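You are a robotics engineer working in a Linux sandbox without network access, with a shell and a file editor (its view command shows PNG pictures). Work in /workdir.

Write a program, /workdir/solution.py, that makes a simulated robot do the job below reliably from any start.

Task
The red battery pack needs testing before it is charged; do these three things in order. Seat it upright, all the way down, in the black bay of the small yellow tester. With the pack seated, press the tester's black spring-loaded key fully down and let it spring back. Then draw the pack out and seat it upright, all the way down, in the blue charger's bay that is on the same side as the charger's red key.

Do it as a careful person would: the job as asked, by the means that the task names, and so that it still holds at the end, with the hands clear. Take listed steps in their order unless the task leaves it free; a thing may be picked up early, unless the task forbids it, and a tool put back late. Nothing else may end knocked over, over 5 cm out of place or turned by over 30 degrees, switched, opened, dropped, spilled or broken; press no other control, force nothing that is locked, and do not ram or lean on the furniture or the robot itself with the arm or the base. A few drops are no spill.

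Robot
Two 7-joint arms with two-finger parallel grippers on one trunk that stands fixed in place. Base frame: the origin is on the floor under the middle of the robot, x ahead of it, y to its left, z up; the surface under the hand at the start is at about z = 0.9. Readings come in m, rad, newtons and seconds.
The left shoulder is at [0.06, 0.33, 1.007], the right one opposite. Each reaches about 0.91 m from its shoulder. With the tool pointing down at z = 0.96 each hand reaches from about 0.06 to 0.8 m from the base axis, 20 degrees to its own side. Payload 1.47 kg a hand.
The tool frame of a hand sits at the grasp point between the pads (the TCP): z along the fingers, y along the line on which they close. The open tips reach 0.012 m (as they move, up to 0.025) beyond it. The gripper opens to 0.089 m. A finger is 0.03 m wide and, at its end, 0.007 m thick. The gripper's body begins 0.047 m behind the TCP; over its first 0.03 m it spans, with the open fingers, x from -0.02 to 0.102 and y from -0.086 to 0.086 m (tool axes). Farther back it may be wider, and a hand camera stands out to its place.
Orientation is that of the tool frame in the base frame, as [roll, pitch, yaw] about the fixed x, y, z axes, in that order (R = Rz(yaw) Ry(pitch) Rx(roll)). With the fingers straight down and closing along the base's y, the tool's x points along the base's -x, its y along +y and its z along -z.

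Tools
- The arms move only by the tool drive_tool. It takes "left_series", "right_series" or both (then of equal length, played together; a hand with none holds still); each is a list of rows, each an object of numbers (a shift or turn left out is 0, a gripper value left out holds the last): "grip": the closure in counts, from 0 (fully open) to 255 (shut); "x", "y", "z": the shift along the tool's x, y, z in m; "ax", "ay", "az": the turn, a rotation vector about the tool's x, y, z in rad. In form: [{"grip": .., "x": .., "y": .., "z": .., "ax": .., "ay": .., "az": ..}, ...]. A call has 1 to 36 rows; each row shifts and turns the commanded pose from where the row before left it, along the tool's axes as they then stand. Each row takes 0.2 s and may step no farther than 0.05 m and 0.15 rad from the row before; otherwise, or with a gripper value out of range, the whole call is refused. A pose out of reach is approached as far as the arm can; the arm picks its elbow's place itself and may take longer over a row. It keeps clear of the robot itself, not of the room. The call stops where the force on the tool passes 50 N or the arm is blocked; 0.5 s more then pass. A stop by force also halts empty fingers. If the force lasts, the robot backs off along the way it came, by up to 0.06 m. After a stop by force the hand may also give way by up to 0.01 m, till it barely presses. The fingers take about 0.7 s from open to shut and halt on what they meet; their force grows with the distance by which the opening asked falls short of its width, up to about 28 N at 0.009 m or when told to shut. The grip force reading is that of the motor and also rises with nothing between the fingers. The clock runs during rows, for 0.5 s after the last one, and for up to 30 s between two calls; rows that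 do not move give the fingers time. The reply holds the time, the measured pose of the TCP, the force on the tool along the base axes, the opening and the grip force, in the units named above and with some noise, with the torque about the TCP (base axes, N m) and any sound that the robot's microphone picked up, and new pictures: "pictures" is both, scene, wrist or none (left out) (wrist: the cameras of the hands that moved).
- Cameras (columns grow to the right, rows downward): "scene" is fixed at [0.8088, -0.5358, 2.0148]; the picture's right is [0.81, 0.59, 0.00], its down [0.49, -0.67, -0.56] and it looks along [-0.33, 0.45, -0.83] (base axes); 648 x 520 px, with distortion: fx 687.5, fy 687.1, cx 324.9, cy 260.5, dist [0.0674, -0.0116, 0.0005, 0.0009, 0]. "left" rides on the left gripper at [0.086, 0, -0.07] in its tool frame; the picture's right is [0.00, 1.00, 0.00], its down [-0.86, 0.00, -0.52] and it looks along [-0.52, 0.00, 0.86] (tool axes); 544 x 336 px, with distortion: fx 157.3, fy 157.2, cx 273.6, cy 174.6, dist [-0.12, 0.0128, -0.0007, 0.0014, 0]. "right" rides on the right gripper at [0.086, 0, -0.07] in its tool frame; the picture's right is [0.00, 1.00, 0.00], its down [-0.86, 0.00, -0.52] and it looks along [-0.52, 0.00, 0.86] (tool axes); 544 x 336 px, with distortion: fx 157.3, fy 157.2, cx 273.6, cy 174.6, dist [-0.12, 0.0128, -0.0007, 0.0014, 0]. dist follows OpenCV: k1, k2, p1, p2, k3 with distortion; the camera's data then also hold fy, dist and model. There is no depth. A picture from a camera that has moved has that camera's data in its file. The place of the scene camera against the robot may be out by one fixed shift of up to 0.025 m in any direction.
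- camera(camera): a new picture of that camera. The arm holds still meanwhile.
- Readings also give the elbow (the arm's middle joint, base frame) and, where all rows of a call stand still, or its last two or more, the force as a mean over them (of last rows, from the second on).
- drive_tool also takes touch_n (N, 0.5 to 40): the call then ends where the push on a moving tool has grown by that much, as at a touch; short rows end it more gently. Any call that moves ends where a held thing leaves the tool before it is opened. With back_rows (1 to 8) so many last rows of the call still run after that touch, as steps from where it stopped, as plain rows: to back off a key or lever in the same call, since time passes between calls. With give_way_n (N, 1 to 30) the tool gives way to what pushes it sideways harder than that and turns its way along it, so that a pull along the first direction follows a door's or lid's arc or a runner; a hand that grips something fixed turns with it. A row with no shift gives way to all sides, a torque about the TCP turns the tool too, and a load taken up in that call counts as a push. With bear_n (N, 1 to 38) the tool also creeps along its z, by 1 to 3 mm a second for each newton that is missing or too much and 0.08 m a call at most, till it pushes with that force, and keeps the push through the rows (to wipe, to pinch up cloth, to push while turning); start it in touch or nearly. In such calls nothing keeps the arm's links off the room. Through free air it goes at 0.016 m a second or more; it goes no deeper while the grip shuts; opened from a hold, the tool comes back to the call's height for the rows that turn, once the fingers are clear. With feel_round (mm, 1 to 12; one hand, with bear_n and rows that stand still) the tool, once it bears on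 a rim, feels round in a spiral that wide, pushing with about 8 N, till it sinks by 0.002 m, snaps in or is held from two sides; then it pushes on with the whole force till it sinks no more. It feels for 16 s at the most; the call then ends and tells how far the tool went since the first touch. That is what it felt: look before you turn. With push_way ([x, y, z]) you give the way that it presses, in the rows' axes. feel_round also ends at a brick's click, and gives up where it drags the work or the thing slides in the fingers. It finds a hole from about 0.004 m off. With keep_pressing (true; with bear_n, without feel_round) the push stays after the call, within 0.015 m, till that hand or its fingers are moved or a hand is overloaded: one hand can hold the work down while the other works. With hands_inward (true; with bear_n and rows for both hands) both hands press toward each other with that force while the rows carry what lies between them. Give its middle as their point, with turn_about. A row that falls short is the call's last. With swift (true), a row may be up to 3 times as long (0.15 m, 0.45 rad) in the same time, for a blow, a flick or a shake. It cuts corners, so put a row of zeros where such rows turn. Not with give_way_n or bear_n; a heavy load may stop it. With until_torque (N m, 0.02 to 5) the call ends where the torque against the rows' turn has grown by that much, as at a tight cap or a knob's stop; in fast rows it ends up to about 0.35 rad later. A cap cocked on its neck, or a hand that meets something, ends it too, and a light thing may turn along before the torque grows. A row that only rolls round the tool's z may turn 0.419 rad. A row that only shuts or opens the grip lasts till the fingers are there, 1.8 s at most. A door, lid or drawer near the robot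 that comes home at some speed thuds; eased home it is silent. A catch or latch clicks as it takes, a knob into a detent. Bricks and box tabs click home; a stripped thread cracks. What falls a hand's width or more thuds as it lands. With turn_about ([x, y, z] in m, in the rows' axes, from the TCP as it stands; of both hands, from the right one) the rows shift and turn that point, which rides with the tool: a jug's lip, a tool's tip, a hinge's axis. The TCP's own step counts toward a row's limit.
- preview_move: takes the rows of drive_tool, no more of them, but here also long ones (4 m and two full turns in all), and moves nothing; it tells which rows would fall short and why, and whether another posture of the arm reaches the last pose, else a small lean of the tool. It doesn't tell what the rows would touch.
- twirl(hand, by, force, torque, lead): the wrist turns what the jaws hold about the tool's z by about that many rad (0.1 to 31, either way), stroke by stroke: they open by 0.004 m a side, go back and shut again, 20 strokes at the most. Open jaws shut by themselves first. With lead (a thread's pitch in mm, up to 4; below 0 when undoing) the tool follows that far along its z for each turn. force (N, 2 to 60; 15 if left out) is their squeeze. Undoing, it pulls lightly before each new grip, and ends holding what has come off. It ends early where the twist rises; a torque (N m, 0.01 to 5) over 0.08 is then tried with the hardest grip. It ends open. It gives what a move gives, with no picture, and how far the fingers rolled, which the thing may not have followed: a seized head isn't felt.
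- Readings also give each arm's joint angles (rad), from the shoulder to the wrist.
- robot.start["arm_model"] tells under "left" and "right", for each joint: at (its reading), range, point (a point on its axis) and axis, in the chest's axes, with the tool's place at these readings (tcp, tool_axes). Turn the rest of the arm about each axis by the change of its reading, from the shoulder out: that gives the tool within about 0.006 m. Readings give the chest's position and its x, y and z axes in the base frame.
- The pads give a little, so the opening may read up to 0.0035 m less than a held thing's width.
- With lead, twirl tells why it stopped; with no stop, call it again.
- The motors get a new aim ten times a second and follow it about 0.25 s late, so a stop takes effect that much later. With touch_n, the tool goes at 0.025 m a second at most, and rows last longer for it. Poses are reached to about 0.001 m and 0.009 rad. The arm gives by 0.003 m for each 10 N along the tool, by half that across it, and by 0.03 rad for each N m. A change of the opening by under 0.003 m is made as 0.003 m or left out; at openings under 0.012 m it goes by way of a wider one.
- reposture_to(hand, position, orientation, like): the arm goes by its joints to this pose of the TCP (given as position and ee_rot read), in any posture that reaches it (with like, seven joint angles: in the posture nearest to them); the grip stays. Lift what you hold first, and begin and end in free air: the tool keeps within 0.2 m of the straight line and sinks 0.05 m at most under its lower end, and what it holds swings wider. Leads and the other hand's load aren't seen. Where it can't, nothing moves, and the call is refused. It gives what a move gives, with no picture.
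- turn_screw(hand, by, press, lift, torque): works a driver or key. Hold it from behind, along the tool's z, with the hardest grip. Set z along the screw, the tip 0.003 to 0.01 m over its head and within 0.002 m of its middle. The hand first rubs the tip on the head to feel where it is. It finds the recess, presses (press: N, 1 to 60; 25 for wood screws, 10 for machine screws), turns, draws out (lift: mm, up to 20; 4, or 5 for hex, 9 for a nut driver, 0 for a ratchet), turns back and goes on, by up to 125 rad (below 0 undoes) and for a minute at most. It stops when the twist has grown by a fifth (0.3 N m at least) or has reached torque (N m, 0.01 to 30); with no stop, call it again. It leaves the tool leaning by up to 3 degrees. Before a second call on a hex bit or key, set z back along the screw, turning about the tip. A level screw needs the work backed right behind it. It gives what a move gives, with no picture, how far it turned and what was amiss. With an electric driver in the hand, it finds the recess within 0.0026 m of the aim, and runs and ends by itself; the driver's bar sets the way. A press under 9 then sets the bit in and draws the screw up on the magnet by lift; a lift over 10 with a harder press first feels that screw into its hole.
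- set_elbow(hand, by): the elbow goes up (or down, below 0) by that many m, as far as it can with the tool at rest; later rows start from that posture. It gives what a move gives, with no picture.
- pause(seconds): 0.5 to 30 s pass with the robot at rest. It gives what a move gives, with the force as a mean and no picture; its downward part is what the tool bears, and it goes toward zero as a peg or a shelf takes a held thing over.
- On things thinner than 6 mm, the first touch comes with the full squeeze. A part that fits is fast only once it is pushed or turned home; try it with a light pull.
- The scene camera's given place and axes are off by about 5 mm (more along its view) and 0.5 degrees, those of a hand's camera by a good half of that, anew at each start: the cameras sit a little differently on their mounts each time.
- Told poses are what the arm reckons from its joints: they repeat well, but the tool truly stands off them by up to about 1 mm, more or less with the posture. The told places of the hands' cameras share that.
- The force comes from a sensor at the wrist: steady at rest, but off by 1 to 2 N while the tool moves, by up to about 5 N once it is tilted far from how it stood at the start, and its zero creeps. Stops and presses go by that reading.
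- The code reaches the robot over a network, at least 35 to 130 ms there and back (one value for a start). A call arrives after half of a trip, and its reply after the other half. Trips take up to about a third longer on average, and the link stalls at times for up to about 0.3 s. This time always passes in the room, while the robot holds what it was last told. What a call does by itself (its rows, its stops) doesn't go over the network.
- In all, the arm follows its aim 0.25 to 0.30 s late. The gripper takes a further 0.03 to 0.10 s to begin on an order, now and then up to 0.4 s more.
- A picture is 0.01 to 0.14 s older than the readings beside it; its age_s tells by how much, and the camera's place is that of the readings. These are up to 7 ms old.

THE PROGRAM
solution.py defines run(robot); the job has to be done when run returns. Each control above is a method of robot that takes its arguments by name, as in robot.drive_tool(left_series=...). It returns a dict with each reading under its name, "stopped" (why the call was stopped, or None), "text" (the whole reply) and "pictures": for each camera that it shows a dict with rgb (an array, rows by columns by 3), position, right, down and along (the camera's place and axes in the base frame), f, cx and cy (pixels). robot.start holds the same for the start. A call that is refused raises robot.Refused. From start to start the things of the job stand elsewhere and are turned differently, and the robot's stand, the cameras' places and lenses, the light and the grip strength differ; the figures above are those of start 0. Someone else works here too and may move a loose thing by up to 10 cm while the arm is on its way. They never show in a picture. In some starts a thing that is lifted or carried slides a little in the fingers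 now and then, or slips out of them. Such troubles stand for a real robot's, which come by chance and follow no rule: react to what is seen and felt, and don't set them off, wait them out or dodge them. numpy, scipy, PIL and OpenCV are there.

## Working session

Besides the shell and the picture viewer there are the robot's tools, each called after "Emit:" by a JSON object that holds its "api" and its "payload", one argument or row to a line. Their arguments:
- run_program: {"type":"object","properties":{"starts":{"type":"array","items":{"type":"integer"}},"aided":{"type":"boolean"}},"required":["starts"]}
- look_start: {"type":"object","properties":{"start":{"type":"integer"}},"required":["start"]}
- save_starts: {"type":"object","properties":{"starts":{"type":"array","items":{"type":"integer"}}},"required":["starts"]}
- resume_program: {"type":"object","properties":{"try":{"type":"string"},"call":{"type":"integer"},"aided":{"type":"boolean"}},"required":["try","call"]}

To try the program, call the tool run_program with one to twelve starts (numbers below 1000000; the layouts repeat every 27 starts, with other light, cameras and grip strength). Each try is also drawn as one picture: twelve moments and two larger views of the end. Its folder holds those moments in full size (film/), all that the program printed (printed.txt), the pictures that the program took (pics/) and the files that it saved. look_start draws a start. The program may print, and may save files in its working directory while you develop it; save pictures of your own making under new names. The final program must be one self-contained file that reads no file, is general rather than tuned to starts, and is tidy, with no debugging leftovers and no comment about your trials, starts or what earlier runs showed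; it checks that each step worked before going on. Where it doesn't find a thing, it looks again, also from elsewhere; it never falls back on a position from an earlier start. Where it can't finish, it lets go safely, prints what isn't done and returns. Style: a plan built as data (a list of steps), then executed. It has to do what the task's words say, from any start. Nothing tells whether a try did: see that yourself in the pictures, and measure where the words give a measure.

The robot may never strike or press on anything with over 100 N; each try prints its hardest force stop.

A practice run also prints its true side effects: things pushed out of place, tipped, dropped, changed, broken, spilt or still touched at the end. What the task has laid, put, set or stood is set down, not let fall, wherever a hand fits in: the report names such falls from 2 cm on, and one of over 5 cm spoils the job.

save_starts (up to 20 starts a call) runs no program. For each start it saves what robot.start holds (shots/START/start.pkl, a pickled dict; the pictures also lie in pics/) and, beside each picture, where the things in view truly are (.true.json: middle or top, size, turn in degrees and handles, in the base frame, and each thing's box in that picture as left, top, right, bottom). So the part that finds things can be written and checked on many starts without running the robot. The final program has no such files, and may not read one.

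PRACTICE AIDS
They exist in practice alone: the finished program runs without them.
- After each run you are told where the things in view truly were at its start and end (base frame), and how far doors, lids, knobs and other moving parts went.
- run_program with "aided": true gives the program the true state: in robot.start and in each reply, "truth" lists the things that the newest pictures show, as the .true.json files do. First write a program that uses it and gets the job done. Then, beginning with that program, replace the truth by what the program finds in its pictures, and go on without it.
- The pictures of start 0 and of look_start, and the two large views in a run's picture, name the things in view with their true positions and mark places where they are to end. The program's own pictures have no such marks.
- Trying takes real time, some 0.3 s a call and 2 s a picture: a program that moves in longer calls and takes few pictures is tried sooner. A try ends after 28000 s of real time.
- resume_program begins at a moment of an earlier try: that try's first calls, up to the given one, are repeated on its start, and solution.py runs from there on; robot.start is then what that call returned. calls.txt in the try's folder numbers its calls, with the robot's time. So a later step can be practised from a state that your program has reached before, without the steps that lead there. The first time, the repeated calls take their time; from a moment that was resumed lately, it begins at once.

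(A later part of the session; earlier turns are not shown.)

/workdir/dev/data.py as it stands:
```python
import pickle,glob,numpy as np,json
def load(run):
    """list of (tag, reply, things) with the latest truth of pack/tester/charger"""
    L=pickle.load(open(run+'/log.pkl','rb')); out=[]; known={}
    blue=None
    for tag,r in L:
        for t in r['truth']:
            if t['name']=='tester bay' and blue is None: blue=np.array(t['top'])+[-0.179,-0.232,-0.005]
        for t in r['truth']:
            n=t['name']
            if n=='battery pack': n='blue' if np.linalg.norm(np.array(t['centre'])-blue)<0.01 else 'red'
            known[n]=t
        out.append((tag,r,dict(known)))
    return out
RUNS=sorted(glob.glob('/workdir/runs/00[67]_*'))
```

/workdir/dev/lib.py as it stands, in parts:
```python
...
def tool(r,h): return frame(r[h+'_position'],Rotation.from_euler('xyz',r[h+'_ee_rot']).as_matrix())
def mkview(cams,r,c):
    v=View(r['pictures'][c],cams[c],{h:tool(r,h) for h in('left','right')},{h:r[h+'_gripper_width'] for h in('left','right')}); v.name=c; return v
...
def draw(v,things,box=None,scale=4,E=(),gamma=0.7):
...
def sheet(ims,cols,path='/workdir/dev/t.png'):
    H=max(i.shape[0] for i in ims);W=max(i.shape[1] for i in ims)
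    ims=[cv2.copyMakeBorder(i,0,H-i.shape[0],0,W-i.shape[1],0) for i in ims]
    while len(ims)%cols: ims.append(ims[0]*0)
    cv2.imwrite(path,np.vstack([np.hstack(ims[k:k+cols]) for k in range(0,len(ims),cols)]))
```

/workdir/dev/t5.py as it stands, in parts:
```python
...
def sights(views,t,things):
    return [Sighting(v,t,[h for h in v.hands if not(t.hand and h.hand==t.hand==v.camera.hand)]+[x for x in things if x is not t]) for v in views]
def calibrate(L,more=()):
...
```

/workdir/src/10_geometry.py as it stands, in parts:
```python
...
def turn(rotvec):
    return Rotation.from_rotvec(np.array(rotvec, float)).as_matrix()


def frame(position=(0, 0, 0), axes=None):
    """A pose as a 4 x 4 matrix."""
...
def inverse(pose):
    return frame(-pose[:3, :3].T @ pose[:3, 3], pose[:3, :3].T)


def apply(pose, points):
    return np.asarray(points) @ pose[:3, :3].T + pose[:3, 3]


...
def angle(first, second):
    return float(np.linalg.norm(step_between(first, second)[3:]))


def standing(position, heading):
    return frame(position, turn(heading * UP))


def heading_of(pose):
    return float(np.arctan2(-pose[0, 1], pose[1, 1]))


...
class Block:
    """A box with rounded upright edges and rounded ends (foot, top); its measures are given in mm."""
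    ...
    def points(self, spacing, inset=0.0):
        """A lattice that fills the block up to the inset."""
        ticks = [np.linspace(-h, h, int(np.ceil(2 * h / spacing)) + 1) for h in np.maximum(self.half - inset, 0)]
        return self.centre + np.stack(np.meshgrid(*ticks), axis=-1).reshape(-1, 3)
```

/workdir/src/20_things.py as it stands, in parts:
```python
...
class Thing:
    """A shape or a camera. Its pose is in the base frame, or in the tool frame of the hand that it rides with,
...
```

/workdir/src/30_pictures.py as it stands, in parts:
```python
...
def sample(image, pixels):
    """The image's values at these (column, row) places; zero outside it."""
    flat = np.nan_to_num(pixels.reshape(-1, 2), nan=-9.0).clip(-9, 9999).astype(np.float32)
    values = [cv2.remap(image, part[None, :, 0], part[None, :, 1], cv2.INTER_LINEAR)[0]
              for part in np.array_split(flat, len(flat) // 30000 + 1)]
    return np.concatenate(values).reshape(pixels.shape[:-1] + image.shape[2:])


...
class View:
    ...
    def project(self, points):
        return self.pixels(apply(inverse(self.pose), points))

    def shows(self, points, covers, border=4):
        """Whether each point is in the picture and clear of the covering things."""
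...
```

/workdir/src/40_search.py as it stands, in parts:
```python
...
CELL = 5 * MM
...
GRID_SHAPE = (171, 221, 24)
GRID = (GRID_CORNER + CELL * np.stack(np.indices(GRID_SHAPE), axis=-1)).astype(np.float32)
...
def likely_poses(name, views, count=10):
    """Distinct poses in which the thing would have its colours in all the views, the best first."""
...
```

View /workdir/dev/t.png

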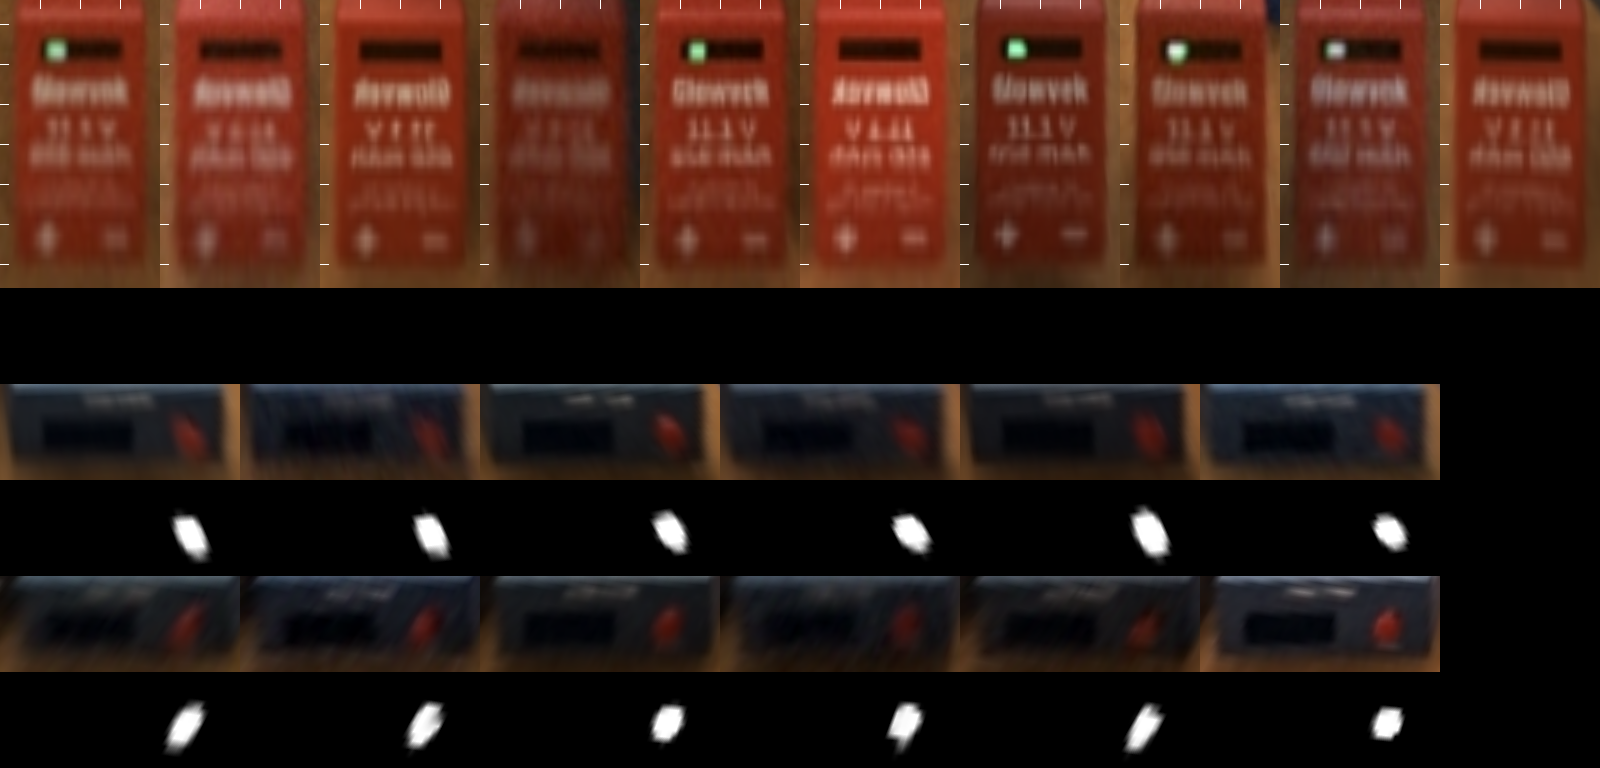

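```bash
cd /workdir && cat >> src/40_search.py <<'E'


def clutter_heights(views, things):
    """For each column of the grid, how high something unknown may stand there: as high as no view sees past it."""
    clear = np.zeros(GRID_SHAPE, bool)
    for view in views:
        bare = cv2.erode(cv2.medianBlur(np.maximum(view.maps["bench"], view.maps["mat"]), 5), np.ones((2, 2)))
        clear |= sample(bare, view.project(GRID)) > 0.5
    for thing in things:
        for block in thing.blocks:
            clear[(block.gap(apply(inverse(thing.pose), GRID)) < 7 * MM).any(axis=2)] = True
    return BENCH_Z + CELL * np.cumprod(~clear, axis=2).sum(axis=2)


def read_label(view, pose):
    """The pack's pose, turned so that its slot is at the top and its lamp in front; None if the view can't tell."""
    if apply(inverse(pose), view.pose[:3, 3])[0] > 0:
        pose = pose @ standing((0, 0, 0), np.pi)
    strip = Block((-9.5, 0, 23.5), (0, 17, 3)).points(1 * MM)
    ends = [pose, pose @ frame(axes=turn([np.pi, 0, 0]))]
    colours = [sample(view.rgb, view.project(apply(end, strip))) for end in ends]
    darkest = [np.percentile(colour[:, 0], 25) for colour in colours]
    top = int(np.argmin(darkest))
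    if not view.shows(apply(ends[top], strip), view.hands).all() or darkest[top] > 0.75 * darkest[1 - top]:
        return None
    lit = np.percentile(colours[top][:, 1], 95) > 2 * np.percentile(colours[top][:, 1], 50) + 40
    return ends[top] if lit else ends[top] @ standing((0, 0, 0), np.pi)


def red_key_bay(views, charger):
    """The charger's bay on the side of its red key; None if the views don't show the key."""
    red = []
    for bay in CHARGER_BAYS:
        front = apply(charger.pose, Block((-41, 28 * np.sign(bay.centre[1]), 22), (0, 42, 26)).points(2 * MM))
        red.append(max(sample(view.maps["red"], view.project(front)).mean() for view in views))
    return CHARGER_BAYS[int(np.argmax(red))] if max(red) > 0.03 + 3 * min(red) else None
E
cd dev; cat > t9.py <<'E'
from t5 import *
def hm(H,things):
    im=cv2.applyColorMap(np.clip((H-.9)/.12*255,0,255).astype(np.uint8),cv2.COLORMAP_JET)[::-1,::-1][:,30:-30]
    return cv2.resize(im,None,fx=3,fy=3,interpolation=cv2.INTER_NEAREST)
ims=[]
for run in RUNS:
    L=load(run); cams,T=calibrate(L); V={(tag,c):mkview(cams,r,c) for tag,r,k in L[:7] for c in r['pictures'] or {}}
    v=[V[k] for k in V if k[0]=='label_look']
    p=read_label(v[0],T['pack'].pose@frame(axes=turn([0,np.pi,0]))) if v else None
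    b=red_key_bay([V['survey',c] for c in('left','right')],T['charger'])
    print(run[-7:],None if p is None else round(angle(p,T['pack'].pose)/DEG),b.centre[1],end='; ')
    if run[-2:] in('t4','20'):
        t0=time.time(); ims.append(hm(clutter_heights([V[k] for k in V if k[0] in('start','survey','label_look')],T.values()),T)); print(time.time()-t0)
    if run[-2:]=='t4':
        W=[mkview(cams,r,c) for tag,r,k in L if tag[:4]=='lost' for c in r['pictures']]; print([(t,k['red']) for t,r,k in L][-1])
        for views in(W[:2],W):
            res=[]
            for p in likely_poses('pack',views):
                t=Thing([PACK],p); a=fit(sights(views,t,[T['tester'],T['charger']]),[t],(5,4,3,2)); res.append((a,t)); print(round(a,2),t.pose[:3,3]*1000,t.pose[2,:3],end=' | ')
            print()
        t=max(res,key=lambda x:x[0])[1]; print([None if (p:=read_label(v,t.pose)) is None else p[:3,2].round(1).tolist() for v in W])
        ims.append(hm(clutter_heights(W+[V['survey',c] for c in('left','right')],[t,T['tester'],T['charger']]),T)); ims2=[draw(v,[t],120,3) for v in W]
sheet([np.hstack(ims),np.hstack(ims2)],1)
E
python3 t9.py
```

```text
_start0 0 -0.026000000000000002; _start1 0 -0.026000000000000002; _start2 0 -0.026000000000000002; start14 0 -0.026000000000000002; start17 0 -0.026000000000000002; start18 0 -0.026000000000000002; start19 0 -0.026000000000000002; start20 0 -0.026000000000000002; 1.437619924545288
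start22 0 -0.026000000000000002; start23 0 -0.026000000000000002; _start3 0 -0.026000000000000002; _start4 0 -0.026000000000000002; 1.4071314334869385
('lost2', {'name': 'battery pack', 'centre': [0.604, 0.166, 0.914], 'size': [0.034, 0.02, 0.064], 'yaw': 39.0, 'tilt': 90, 'foot_top_z': [0.904, 0.924]})
0.46 [605.45 171.62 932.64] [0.02 0.   1.  ] | 0.56 [607.76 166.77 936.33] [0.07 0.55 0.83] | 0.88 [603.83 165.81 915.77] [0.6  0.79 0.12] | 0.92 [603.31 166.04 915.2 ] [-1.   -0.02 -0.  ] | 0.21 [605.05 171.13 920.71] [0.09 0.22 0.97] | 0.32 [604.25 156.56 897.43] [-0.08  0.23  0.97] | 0.5 [603.61 168.83 929.71] [0.06 0.62 0.78] | 0.47 [605.24 155.55 894.57] [-0.09  0.17  0.98] | 0.42 [605.6  167.05 922.83] [0.07 0.71 0.7 ] | 0.93 [603.35 165.99 915.14] [-1.    0.02  0.03] | 
0.58 [600.57 164.11 909.98] [ 0.27  0.96 -0.02] | 0.43 [600.78 159.94 918.21] [-0.05  0.8   0.59] | 0.86 [603.41 166.34 915.15] [-1.   -0.1   0.01] | 0.31 [600.75 166.19 924.21] [0.18 0.67 0.72] | 0.3 [593.33 171.4  933.78] [-0.03  0.01  1.  ] | 0.37 [605.8  158.52 926.74] [0.13 0.46 0.88] | 0.87 [603.42 166.36 915.15] [-0.99  0.11 -0.01] | 0.25 [604.63 162.62 928.38] [0.06 0.04 1.  ] | 0.32 [613.76 151.07 935.96] [-0.04 -0.05  1.  ] | 0.31 [605.86 160.23 929.16] [-0.01  0.54  0.84] | 
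[[0.6, -0.8, -0.0], [0.6, -0.8, -0.0], [0.6, -0.8, -0.0], [0.6, -0.8, -0.0]]
_start6 0 -0.026000000000000002; _start7 0 -0.026000000000000002; _start9 0 -0.026000000000000002; 
```

View /workdir/dev/t.png

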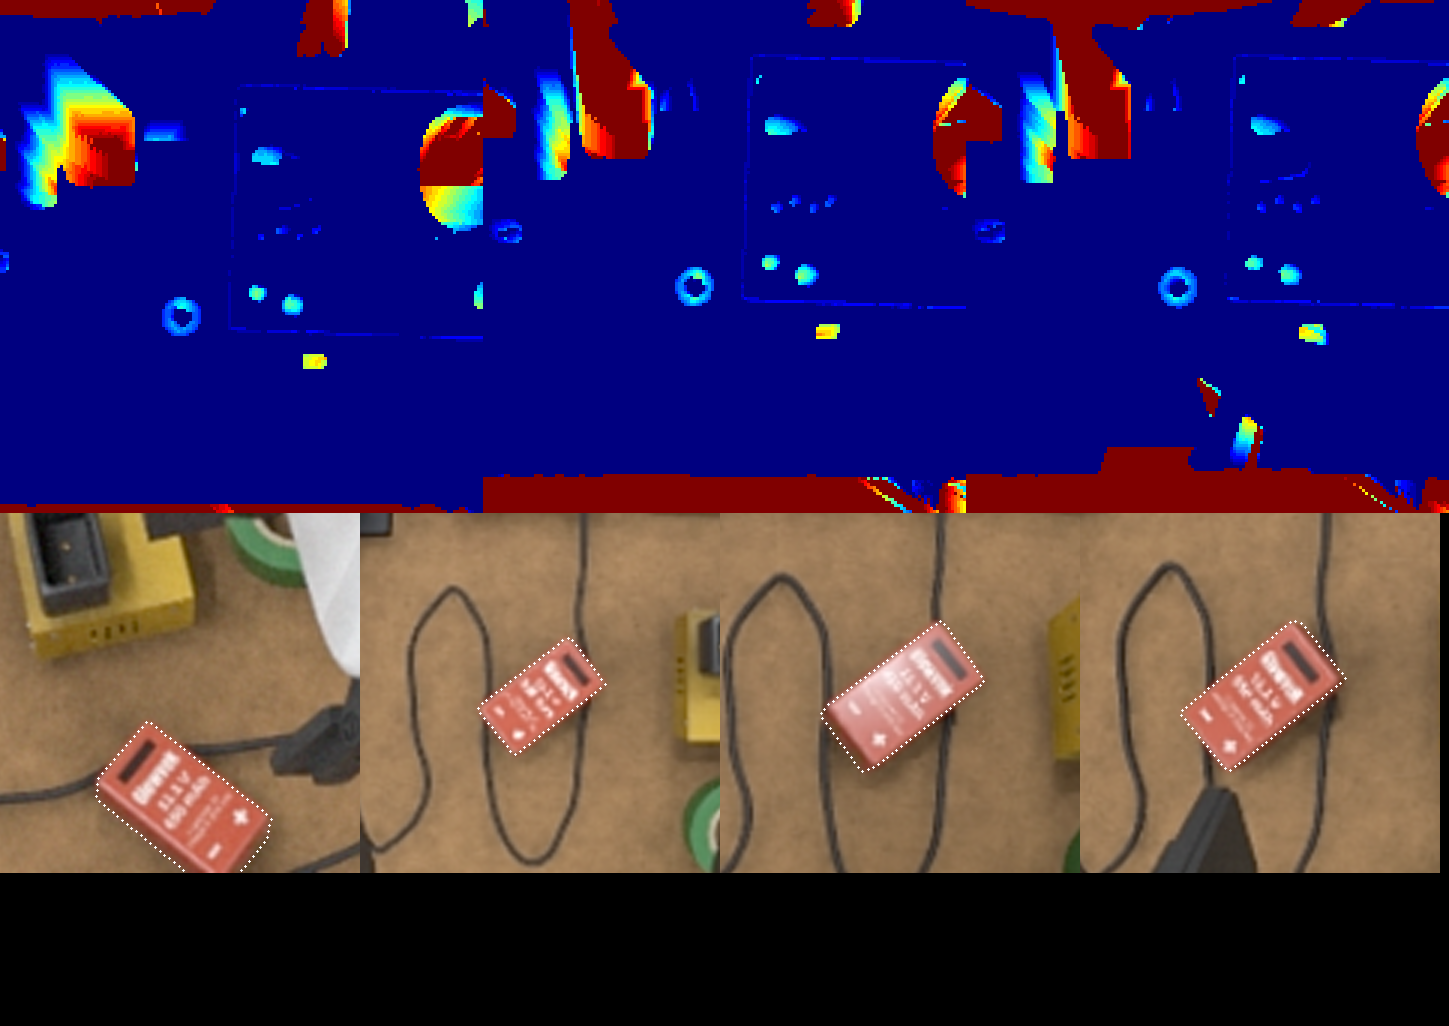

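```bash
cd /workdir/dev; python3 - <<'E'
from lib import *
S=set()
for run in RUNS:
    L=load(run)
    for tag,r,k in L:
        if r.get('stopped'): S.add((tag[3:],r['stopped'][:200]))
    print(run[-7:],[(t,h[0],round(((heading_of(tool(r,h))/DEG)%360)-180),r[h+'_joint angles'][6]) for t,r,k in L if t in('survey','g1_at','s1_in') for h in('left','right') if t=='survey' or r[h+'_position'][2]<1.1])
print(*sorted(S)[:8],sep='\n')
m=L[0][1]['arm_model']; print(m['left'].keys() if isinstance(m['left'],dict) else '');print(str(m['left'])[-520:]); print(str(m['right'])[-520:])
print([ (t,r['text'][-330:]) for t,r,k in L if t in('key_press',)])
print([ (t,r['left_contact_force'],r['right_contact_force'],r['left_position'][2],r['right_position'][2]) for t,r,k in L if t in('key_near','key_press','key_more','s1_in','p')])
E
grep -h preview ../runs/007_*/notes.txt | head -5; sed -n 1,12p ../runs/007_start9/calls.txt | cut -c1-200
```

```text
_start0 [('survey', 'l', 0, 0.637), ('survey', 'r', 0, 0.492), ('g1_at', 'r', -143, -2.578), ('s1_in', 'r', 0, 1.25)]
_start1 [('survey', 'l', 0, 0.565), ('survey', 'r', 0, 0.456), ('g1_at', 'l', -41, -0.421), ('s1_in', 'l', 0, 0.813)]
_start2 [('survey', 'l', 0, 0.562), ('survey', 'r', 0, 0.635), ('g1_at', 'l', -52, -0.157), ('s1_in', 'l', 0, 0.885)]
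start14 [('survey', 'l', 0, 0.518), ('survey', 'r', 0, 0.682), ('g1_at', 'r', -62, 2.089), ('s1_in', 'r', 0, 0.855)]
start17 [('survey', 'l', 0, 0.55), ('survey', 'r', 0, 0.639), ('g1_at', 'r', -105, -2.969), ('s1_in', 'r', 0, 1.286)]
start18 [('survey', 'l', 0, 0.625), ('survey', 'r', 0, 0.644), ('g1_at', 'r', 70, -1.23), ('s1_in', 'r', 0, 0.764)]
start19 [('survey', 'l', 0, 0.677), ('survey', 'r', 0, 0.597), ('g1_at', 'r', 109, -1.796), ('s1_in', 'r', 0, 0.812)]
start20 [('survey', 'l', 0, 0.485), ('survey', 'r', 0, 0.639), ('g1_at', 'r', 97, -1.311), ('s1_in', 'r', 0, 0.878)]
start22 [('survey', 'l', 0, 0.562), ('survey', 'r', 0, 0.634), ('g1_at', 'r', -158, -3.046), ('s1_in', 'r', 0, 0.71)]
start23 [('survey', 'l', 0, 0.639), ('survey', 'r', 0, 0.654), ('g1_at', 'r', -54, 1.74), ('s1_in', 'r', 0, 0.873)]
_start3 [('survey', 'l', 0, 0.639), ('survey', 'r', 0, 0.449), ('g1_at', 'l', -58, -0.789), ('s1_in', 'l', 0, 0.724)]
_start4 [('survey', 'l', 0, 0.609), ('survey', 'r', 0, 0.593), ('g1_at', 'r', 168, -2.417), ('s1_in', 'r', 0, 0.775)]
_start6 [('survey', 'l', 0, 0.613), ('survey', 'r', 0, 0.585), ('g1_at', 'l', -22, 0.618), ('s1_in', 'l', 0, 0.778)]
_start7 [('survey', 'l', 0, 0.674), ('survey', 'r', 0, 0.489), ('g1_at', 'l', -157, -2.105), ('s1_in', 'l', 0, 0.646)]
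_start9 [('survey', 'l', 0, 0.59), ('survey', 'r', 0, 0.459), ('g1_at', 'r', 1, 0.36), ('s1_in', 'r', 0, 0.951)]
('_press', "stopped in row 8 (left hand): the force on the tool changed by as much as was asked; the commanded pose now lies on the row's line, as far along as the tool got")
('_press', "stopped in row 8 (right hand): the force on the tool changed by as much as was asked; the commanded pose now lies on the row's line, as far along as the tool got")
('_press', "stopped in row 9 (left hand): the force on the tool changed by as much as was asked; the commanded pose now lies on the row's line, as far along as the tool got")
('_press', "stopped in row 9 (right hand): the force on the tool changed by as much as was asked; the commanded pose now lies on the row's line, as far along as the tool got")
('in', "stopped in row 17 (left hand): the force on the tool changed by as much as was asked; the commanded pose now lies on the row's line, as far along as the tool got")
('in', "stopped in row 17 (right hand): the force on the tool changed by as much as was asked; the commanded pose now lies on the row's line, as far along as the tool got")
('in', "stopped in row 18 (left hand): the force on the tool changed by as much as was asked; the commanded pose now lies on the row's line, as far along as the tool got")
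('in', "stopped in row 18 (right hand): the force on the tool changed by as much as was asked; the commanded pose now lies on the row's line, as far along as the tool got")
dict_keys(['at', 'range', 'point', 'axis', 'slides', 'tcp', 'tool_axes'])
.0], [0.06, 0.33, 0.0], [0.014, 0.4059, 0.2793], [0.0544, 0.3758, 0.2941], [0.2889, 0.2181, 0.5026], [0.2889, 0.2181, 0.5026], [0.3506, 0.1736, 0.4056]], 'axis': [[0.0, 0.0, -1.0], [0.8552, 0.5182, 0.0], [0.1569, -0.2589, -0.9531], [0.6197, 0.7772, -0.1091], [-0.7423, 0.5352, -0.4032], [0.5849, 0.8111, 0.0001], [-0.0004, 0.0002, 1.0]], 'slides': [False, False, False, False, False, False, False], 'tcp': [0.3506, 0.1736, 0.2558], 'tool_axes': [[-1.0, 0.0011, -0.0004], [0.0011, 1.0, -0.0002], [0.0004, -0.0002, -1.0]]}
[0.06, -0.33, 0.0], [0.0128, -0.3698, 0.2864], [0.0499, -0.3343, 0.2975], [0.2545, -0.1363, 0.503], [0.2545, -0.1363, 0.503], [0.3094, -0.0837, 0.406]], 'axis': [[0.0, 0.0, 1.0], [-0.6442, 0.7649, 0.0], [-0.1612, -0.1357, 0.9776], [-0.6886, 0.725, -0.0129], [0.6635, 0.6372, 0.392], [-0.6926, 0.7214, -0.0003], [0.0002, -0.0002, -1.0]], 'slides': [False, False, False, False, False, False, False], 'tcp': [0.3094, -0.0838, 0.2562], 'tool_axes': [[-1.0, 0.0009, -0.0002], [0.0009, 1.0, -0.0002], [0.0002, -0.0002, -1.0]]}
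[('key_press', "ints allow a turn about the tool's z of: [1.745, -4.538]\nchest position: [-0.0, 0.0, 1.007]\nchest axes: [[1.0, 0.0, 0.0], [0.0, 1.0, 0.0], [0.0, 0.0, 1.0]]\nheard: click\nstopped in row 8 (right hand): the force on the tool changed by as much as was asked; the commanded pose now lies on the row's line, as far along as the tool got")]
[('s1_in', [0.2, 0.0, 0.1], [0.4, 0.1, 0.2], 1.1799, 0.9939), ('p', [0.2, 0.1, 0.0], [0.4, -0.2, 0.2], 1.1799, 0.9939), ('key_near', [0.1, 0.3, -0.2], [0.4, 0.1, 0.3], 1.1799, 0.971), ('key_press', [0.3, 0.3, -0.1], [0.6, 0.0, 1.7], 1.1799, 0.9633), ('key_more', [0.3, 0.2, 0.1], [-1.6, -2.0, 9.8], 1.18, 0.9628), ('p', [-0.6, -0.5, 1.3], [0.3, 0.5, 0.5], 1.0037, 1.1775)]
   preview right [0, 0, 0] right hand would fall short: row 1, 2, 3, 4 (row 1: the arm would meet the robot's body; short by 0.043 m and 0.227 rad; another posture of the arm reaches the last pose)
   preview right [0, 0, 0] right hand would fall short: row 6 (row 6: the arm would meet the robot's body; short by 0.001 m and 0.297 rad; another posture of the arm reaches the last pose)
   preview right [0, 0, 0] right hand would fall short: row 2, 3, 4, 5 (row 2: joint 7 at its end (1 is at the shoulder); short by 0.028 m and 0.297 rad; another posture of the arm reaches the last pose)
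   preview left [0, 0, 0] left hand would fall short: row 6 (row 6: joint 7 at its end (1 is at the shoulder); short by 0.001 m and 0.454 rad; another posture of the arm reaches the last pose)
1 7.0 s drive_tool
2 7.1 s preview_move
3 9.9 s drive_tool
4 9.9 s preview_move
5 13.1 s drive_tool
6 13.2 s preview_move
7 15.0 s drive_tool
8 15.1 s preview_move
9 18.7 s drive_tool
10 18.7 s preview_move
11 20.9 s drive_tool
12 22.7 s drive_tool
```

```bash
cd /workdir/dev; python3 - <<'E'
from lib import *
L=load(RUNS[0]); print(list(L[0][1].keys())); print(list(L[3][1].keys())); print(L[1][1]['text'][:900]); print(L[0][1]['arm_model']['left']['range'])
E
```

```text
['stopped', 'text', 'time', 'left_position', 'left_ee_rot', 'left_contact_force', 'left_wrist_torque', 'left_gripper_width', 'left_grasp_force', 'left_joint angles', 'left_elbow', 'right_position', 'right_ee_rot', 'right_contact_force', 'right_wrist_torque', 'right_gripper_width', 'right_grasp_force', 'right_joint angles', 'right_elbow', 'chest position', 'chest axes', 'truth', 'pictures', 'arm_model']
['stopped', 'text', 'time', 'left_position', 'left_ee_rot', 'left_contact_force', 'left_wrist_torque', 'left_gripper_width', 'left_grasp_force', 'left_joint angles', 'left_elbow', 'right_position', 'right_ee_rot', 'right_contact_force', 'right_wrist_torque', 'right_gripper_width', 'right_grasp_force', 'right_joint angles', 'right_elbow', 'chest position', 'chest axes', 'truth', 'pictures', 'arm_model', 'left_mean force', 'right_mean force', "left joints allow a turn about the tool's z of", "right joints allow a turn about the tool's z of"]
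time: 7.0
left_position: [0.4805, 0.1497, 1.1166]
left_ee_rot: [-3.141, -0.524, -0.004]
left_contact_force: [0.4, -0.1, -0.2]
left_mean force: [0.63, -0.14, -0.15]
left_wrist_torque: [0.03, 0.06, 0.01]
left_gripper_width: 0.0889
left_grasp_force: 0.1
left_joint angles: [0.511, -0.422, -0.005, 2.204, -0.311, 0.915, 0.637]
left_elbow: [-0.0029, 0.3661, 1.2961]
right_position: [0.4803, -0.1502, 1.1164]
right_ee_rot: [-3.142, -0.524, 0.003]
right_contact_force: [-0.2, 0.1, -0.1]
right_mean force: [0.0, 0.06, 0.18]
right_wrist_torque: [-0.03, -0.07, -0.03]
right_gripper_width: 0.0889
right_grasp_force: 0.0
right_joint angles: [0.155, -0.447, 0.284, 2.215, -0.12, 0.883, 0.492]
right_elbow: [-0.0221, -0.3281, 1.2931]
left joints allow a turn about the tool's z of: [4.014, -3.491]
right joints allow a turn about the tool's z of: [3.491, -3.84]
chest position: [-0.0001, 0.0001, 1.0072]
chest axes
[[-3.05433, 3.05433], [-2.02458, 2.05949], [-3.05433, 3.05433], [-0.05236, 3.15905], [-3.05433, 3.05433], [-1.65806, 3.10669], [-3.05433, 3.05433]]
```

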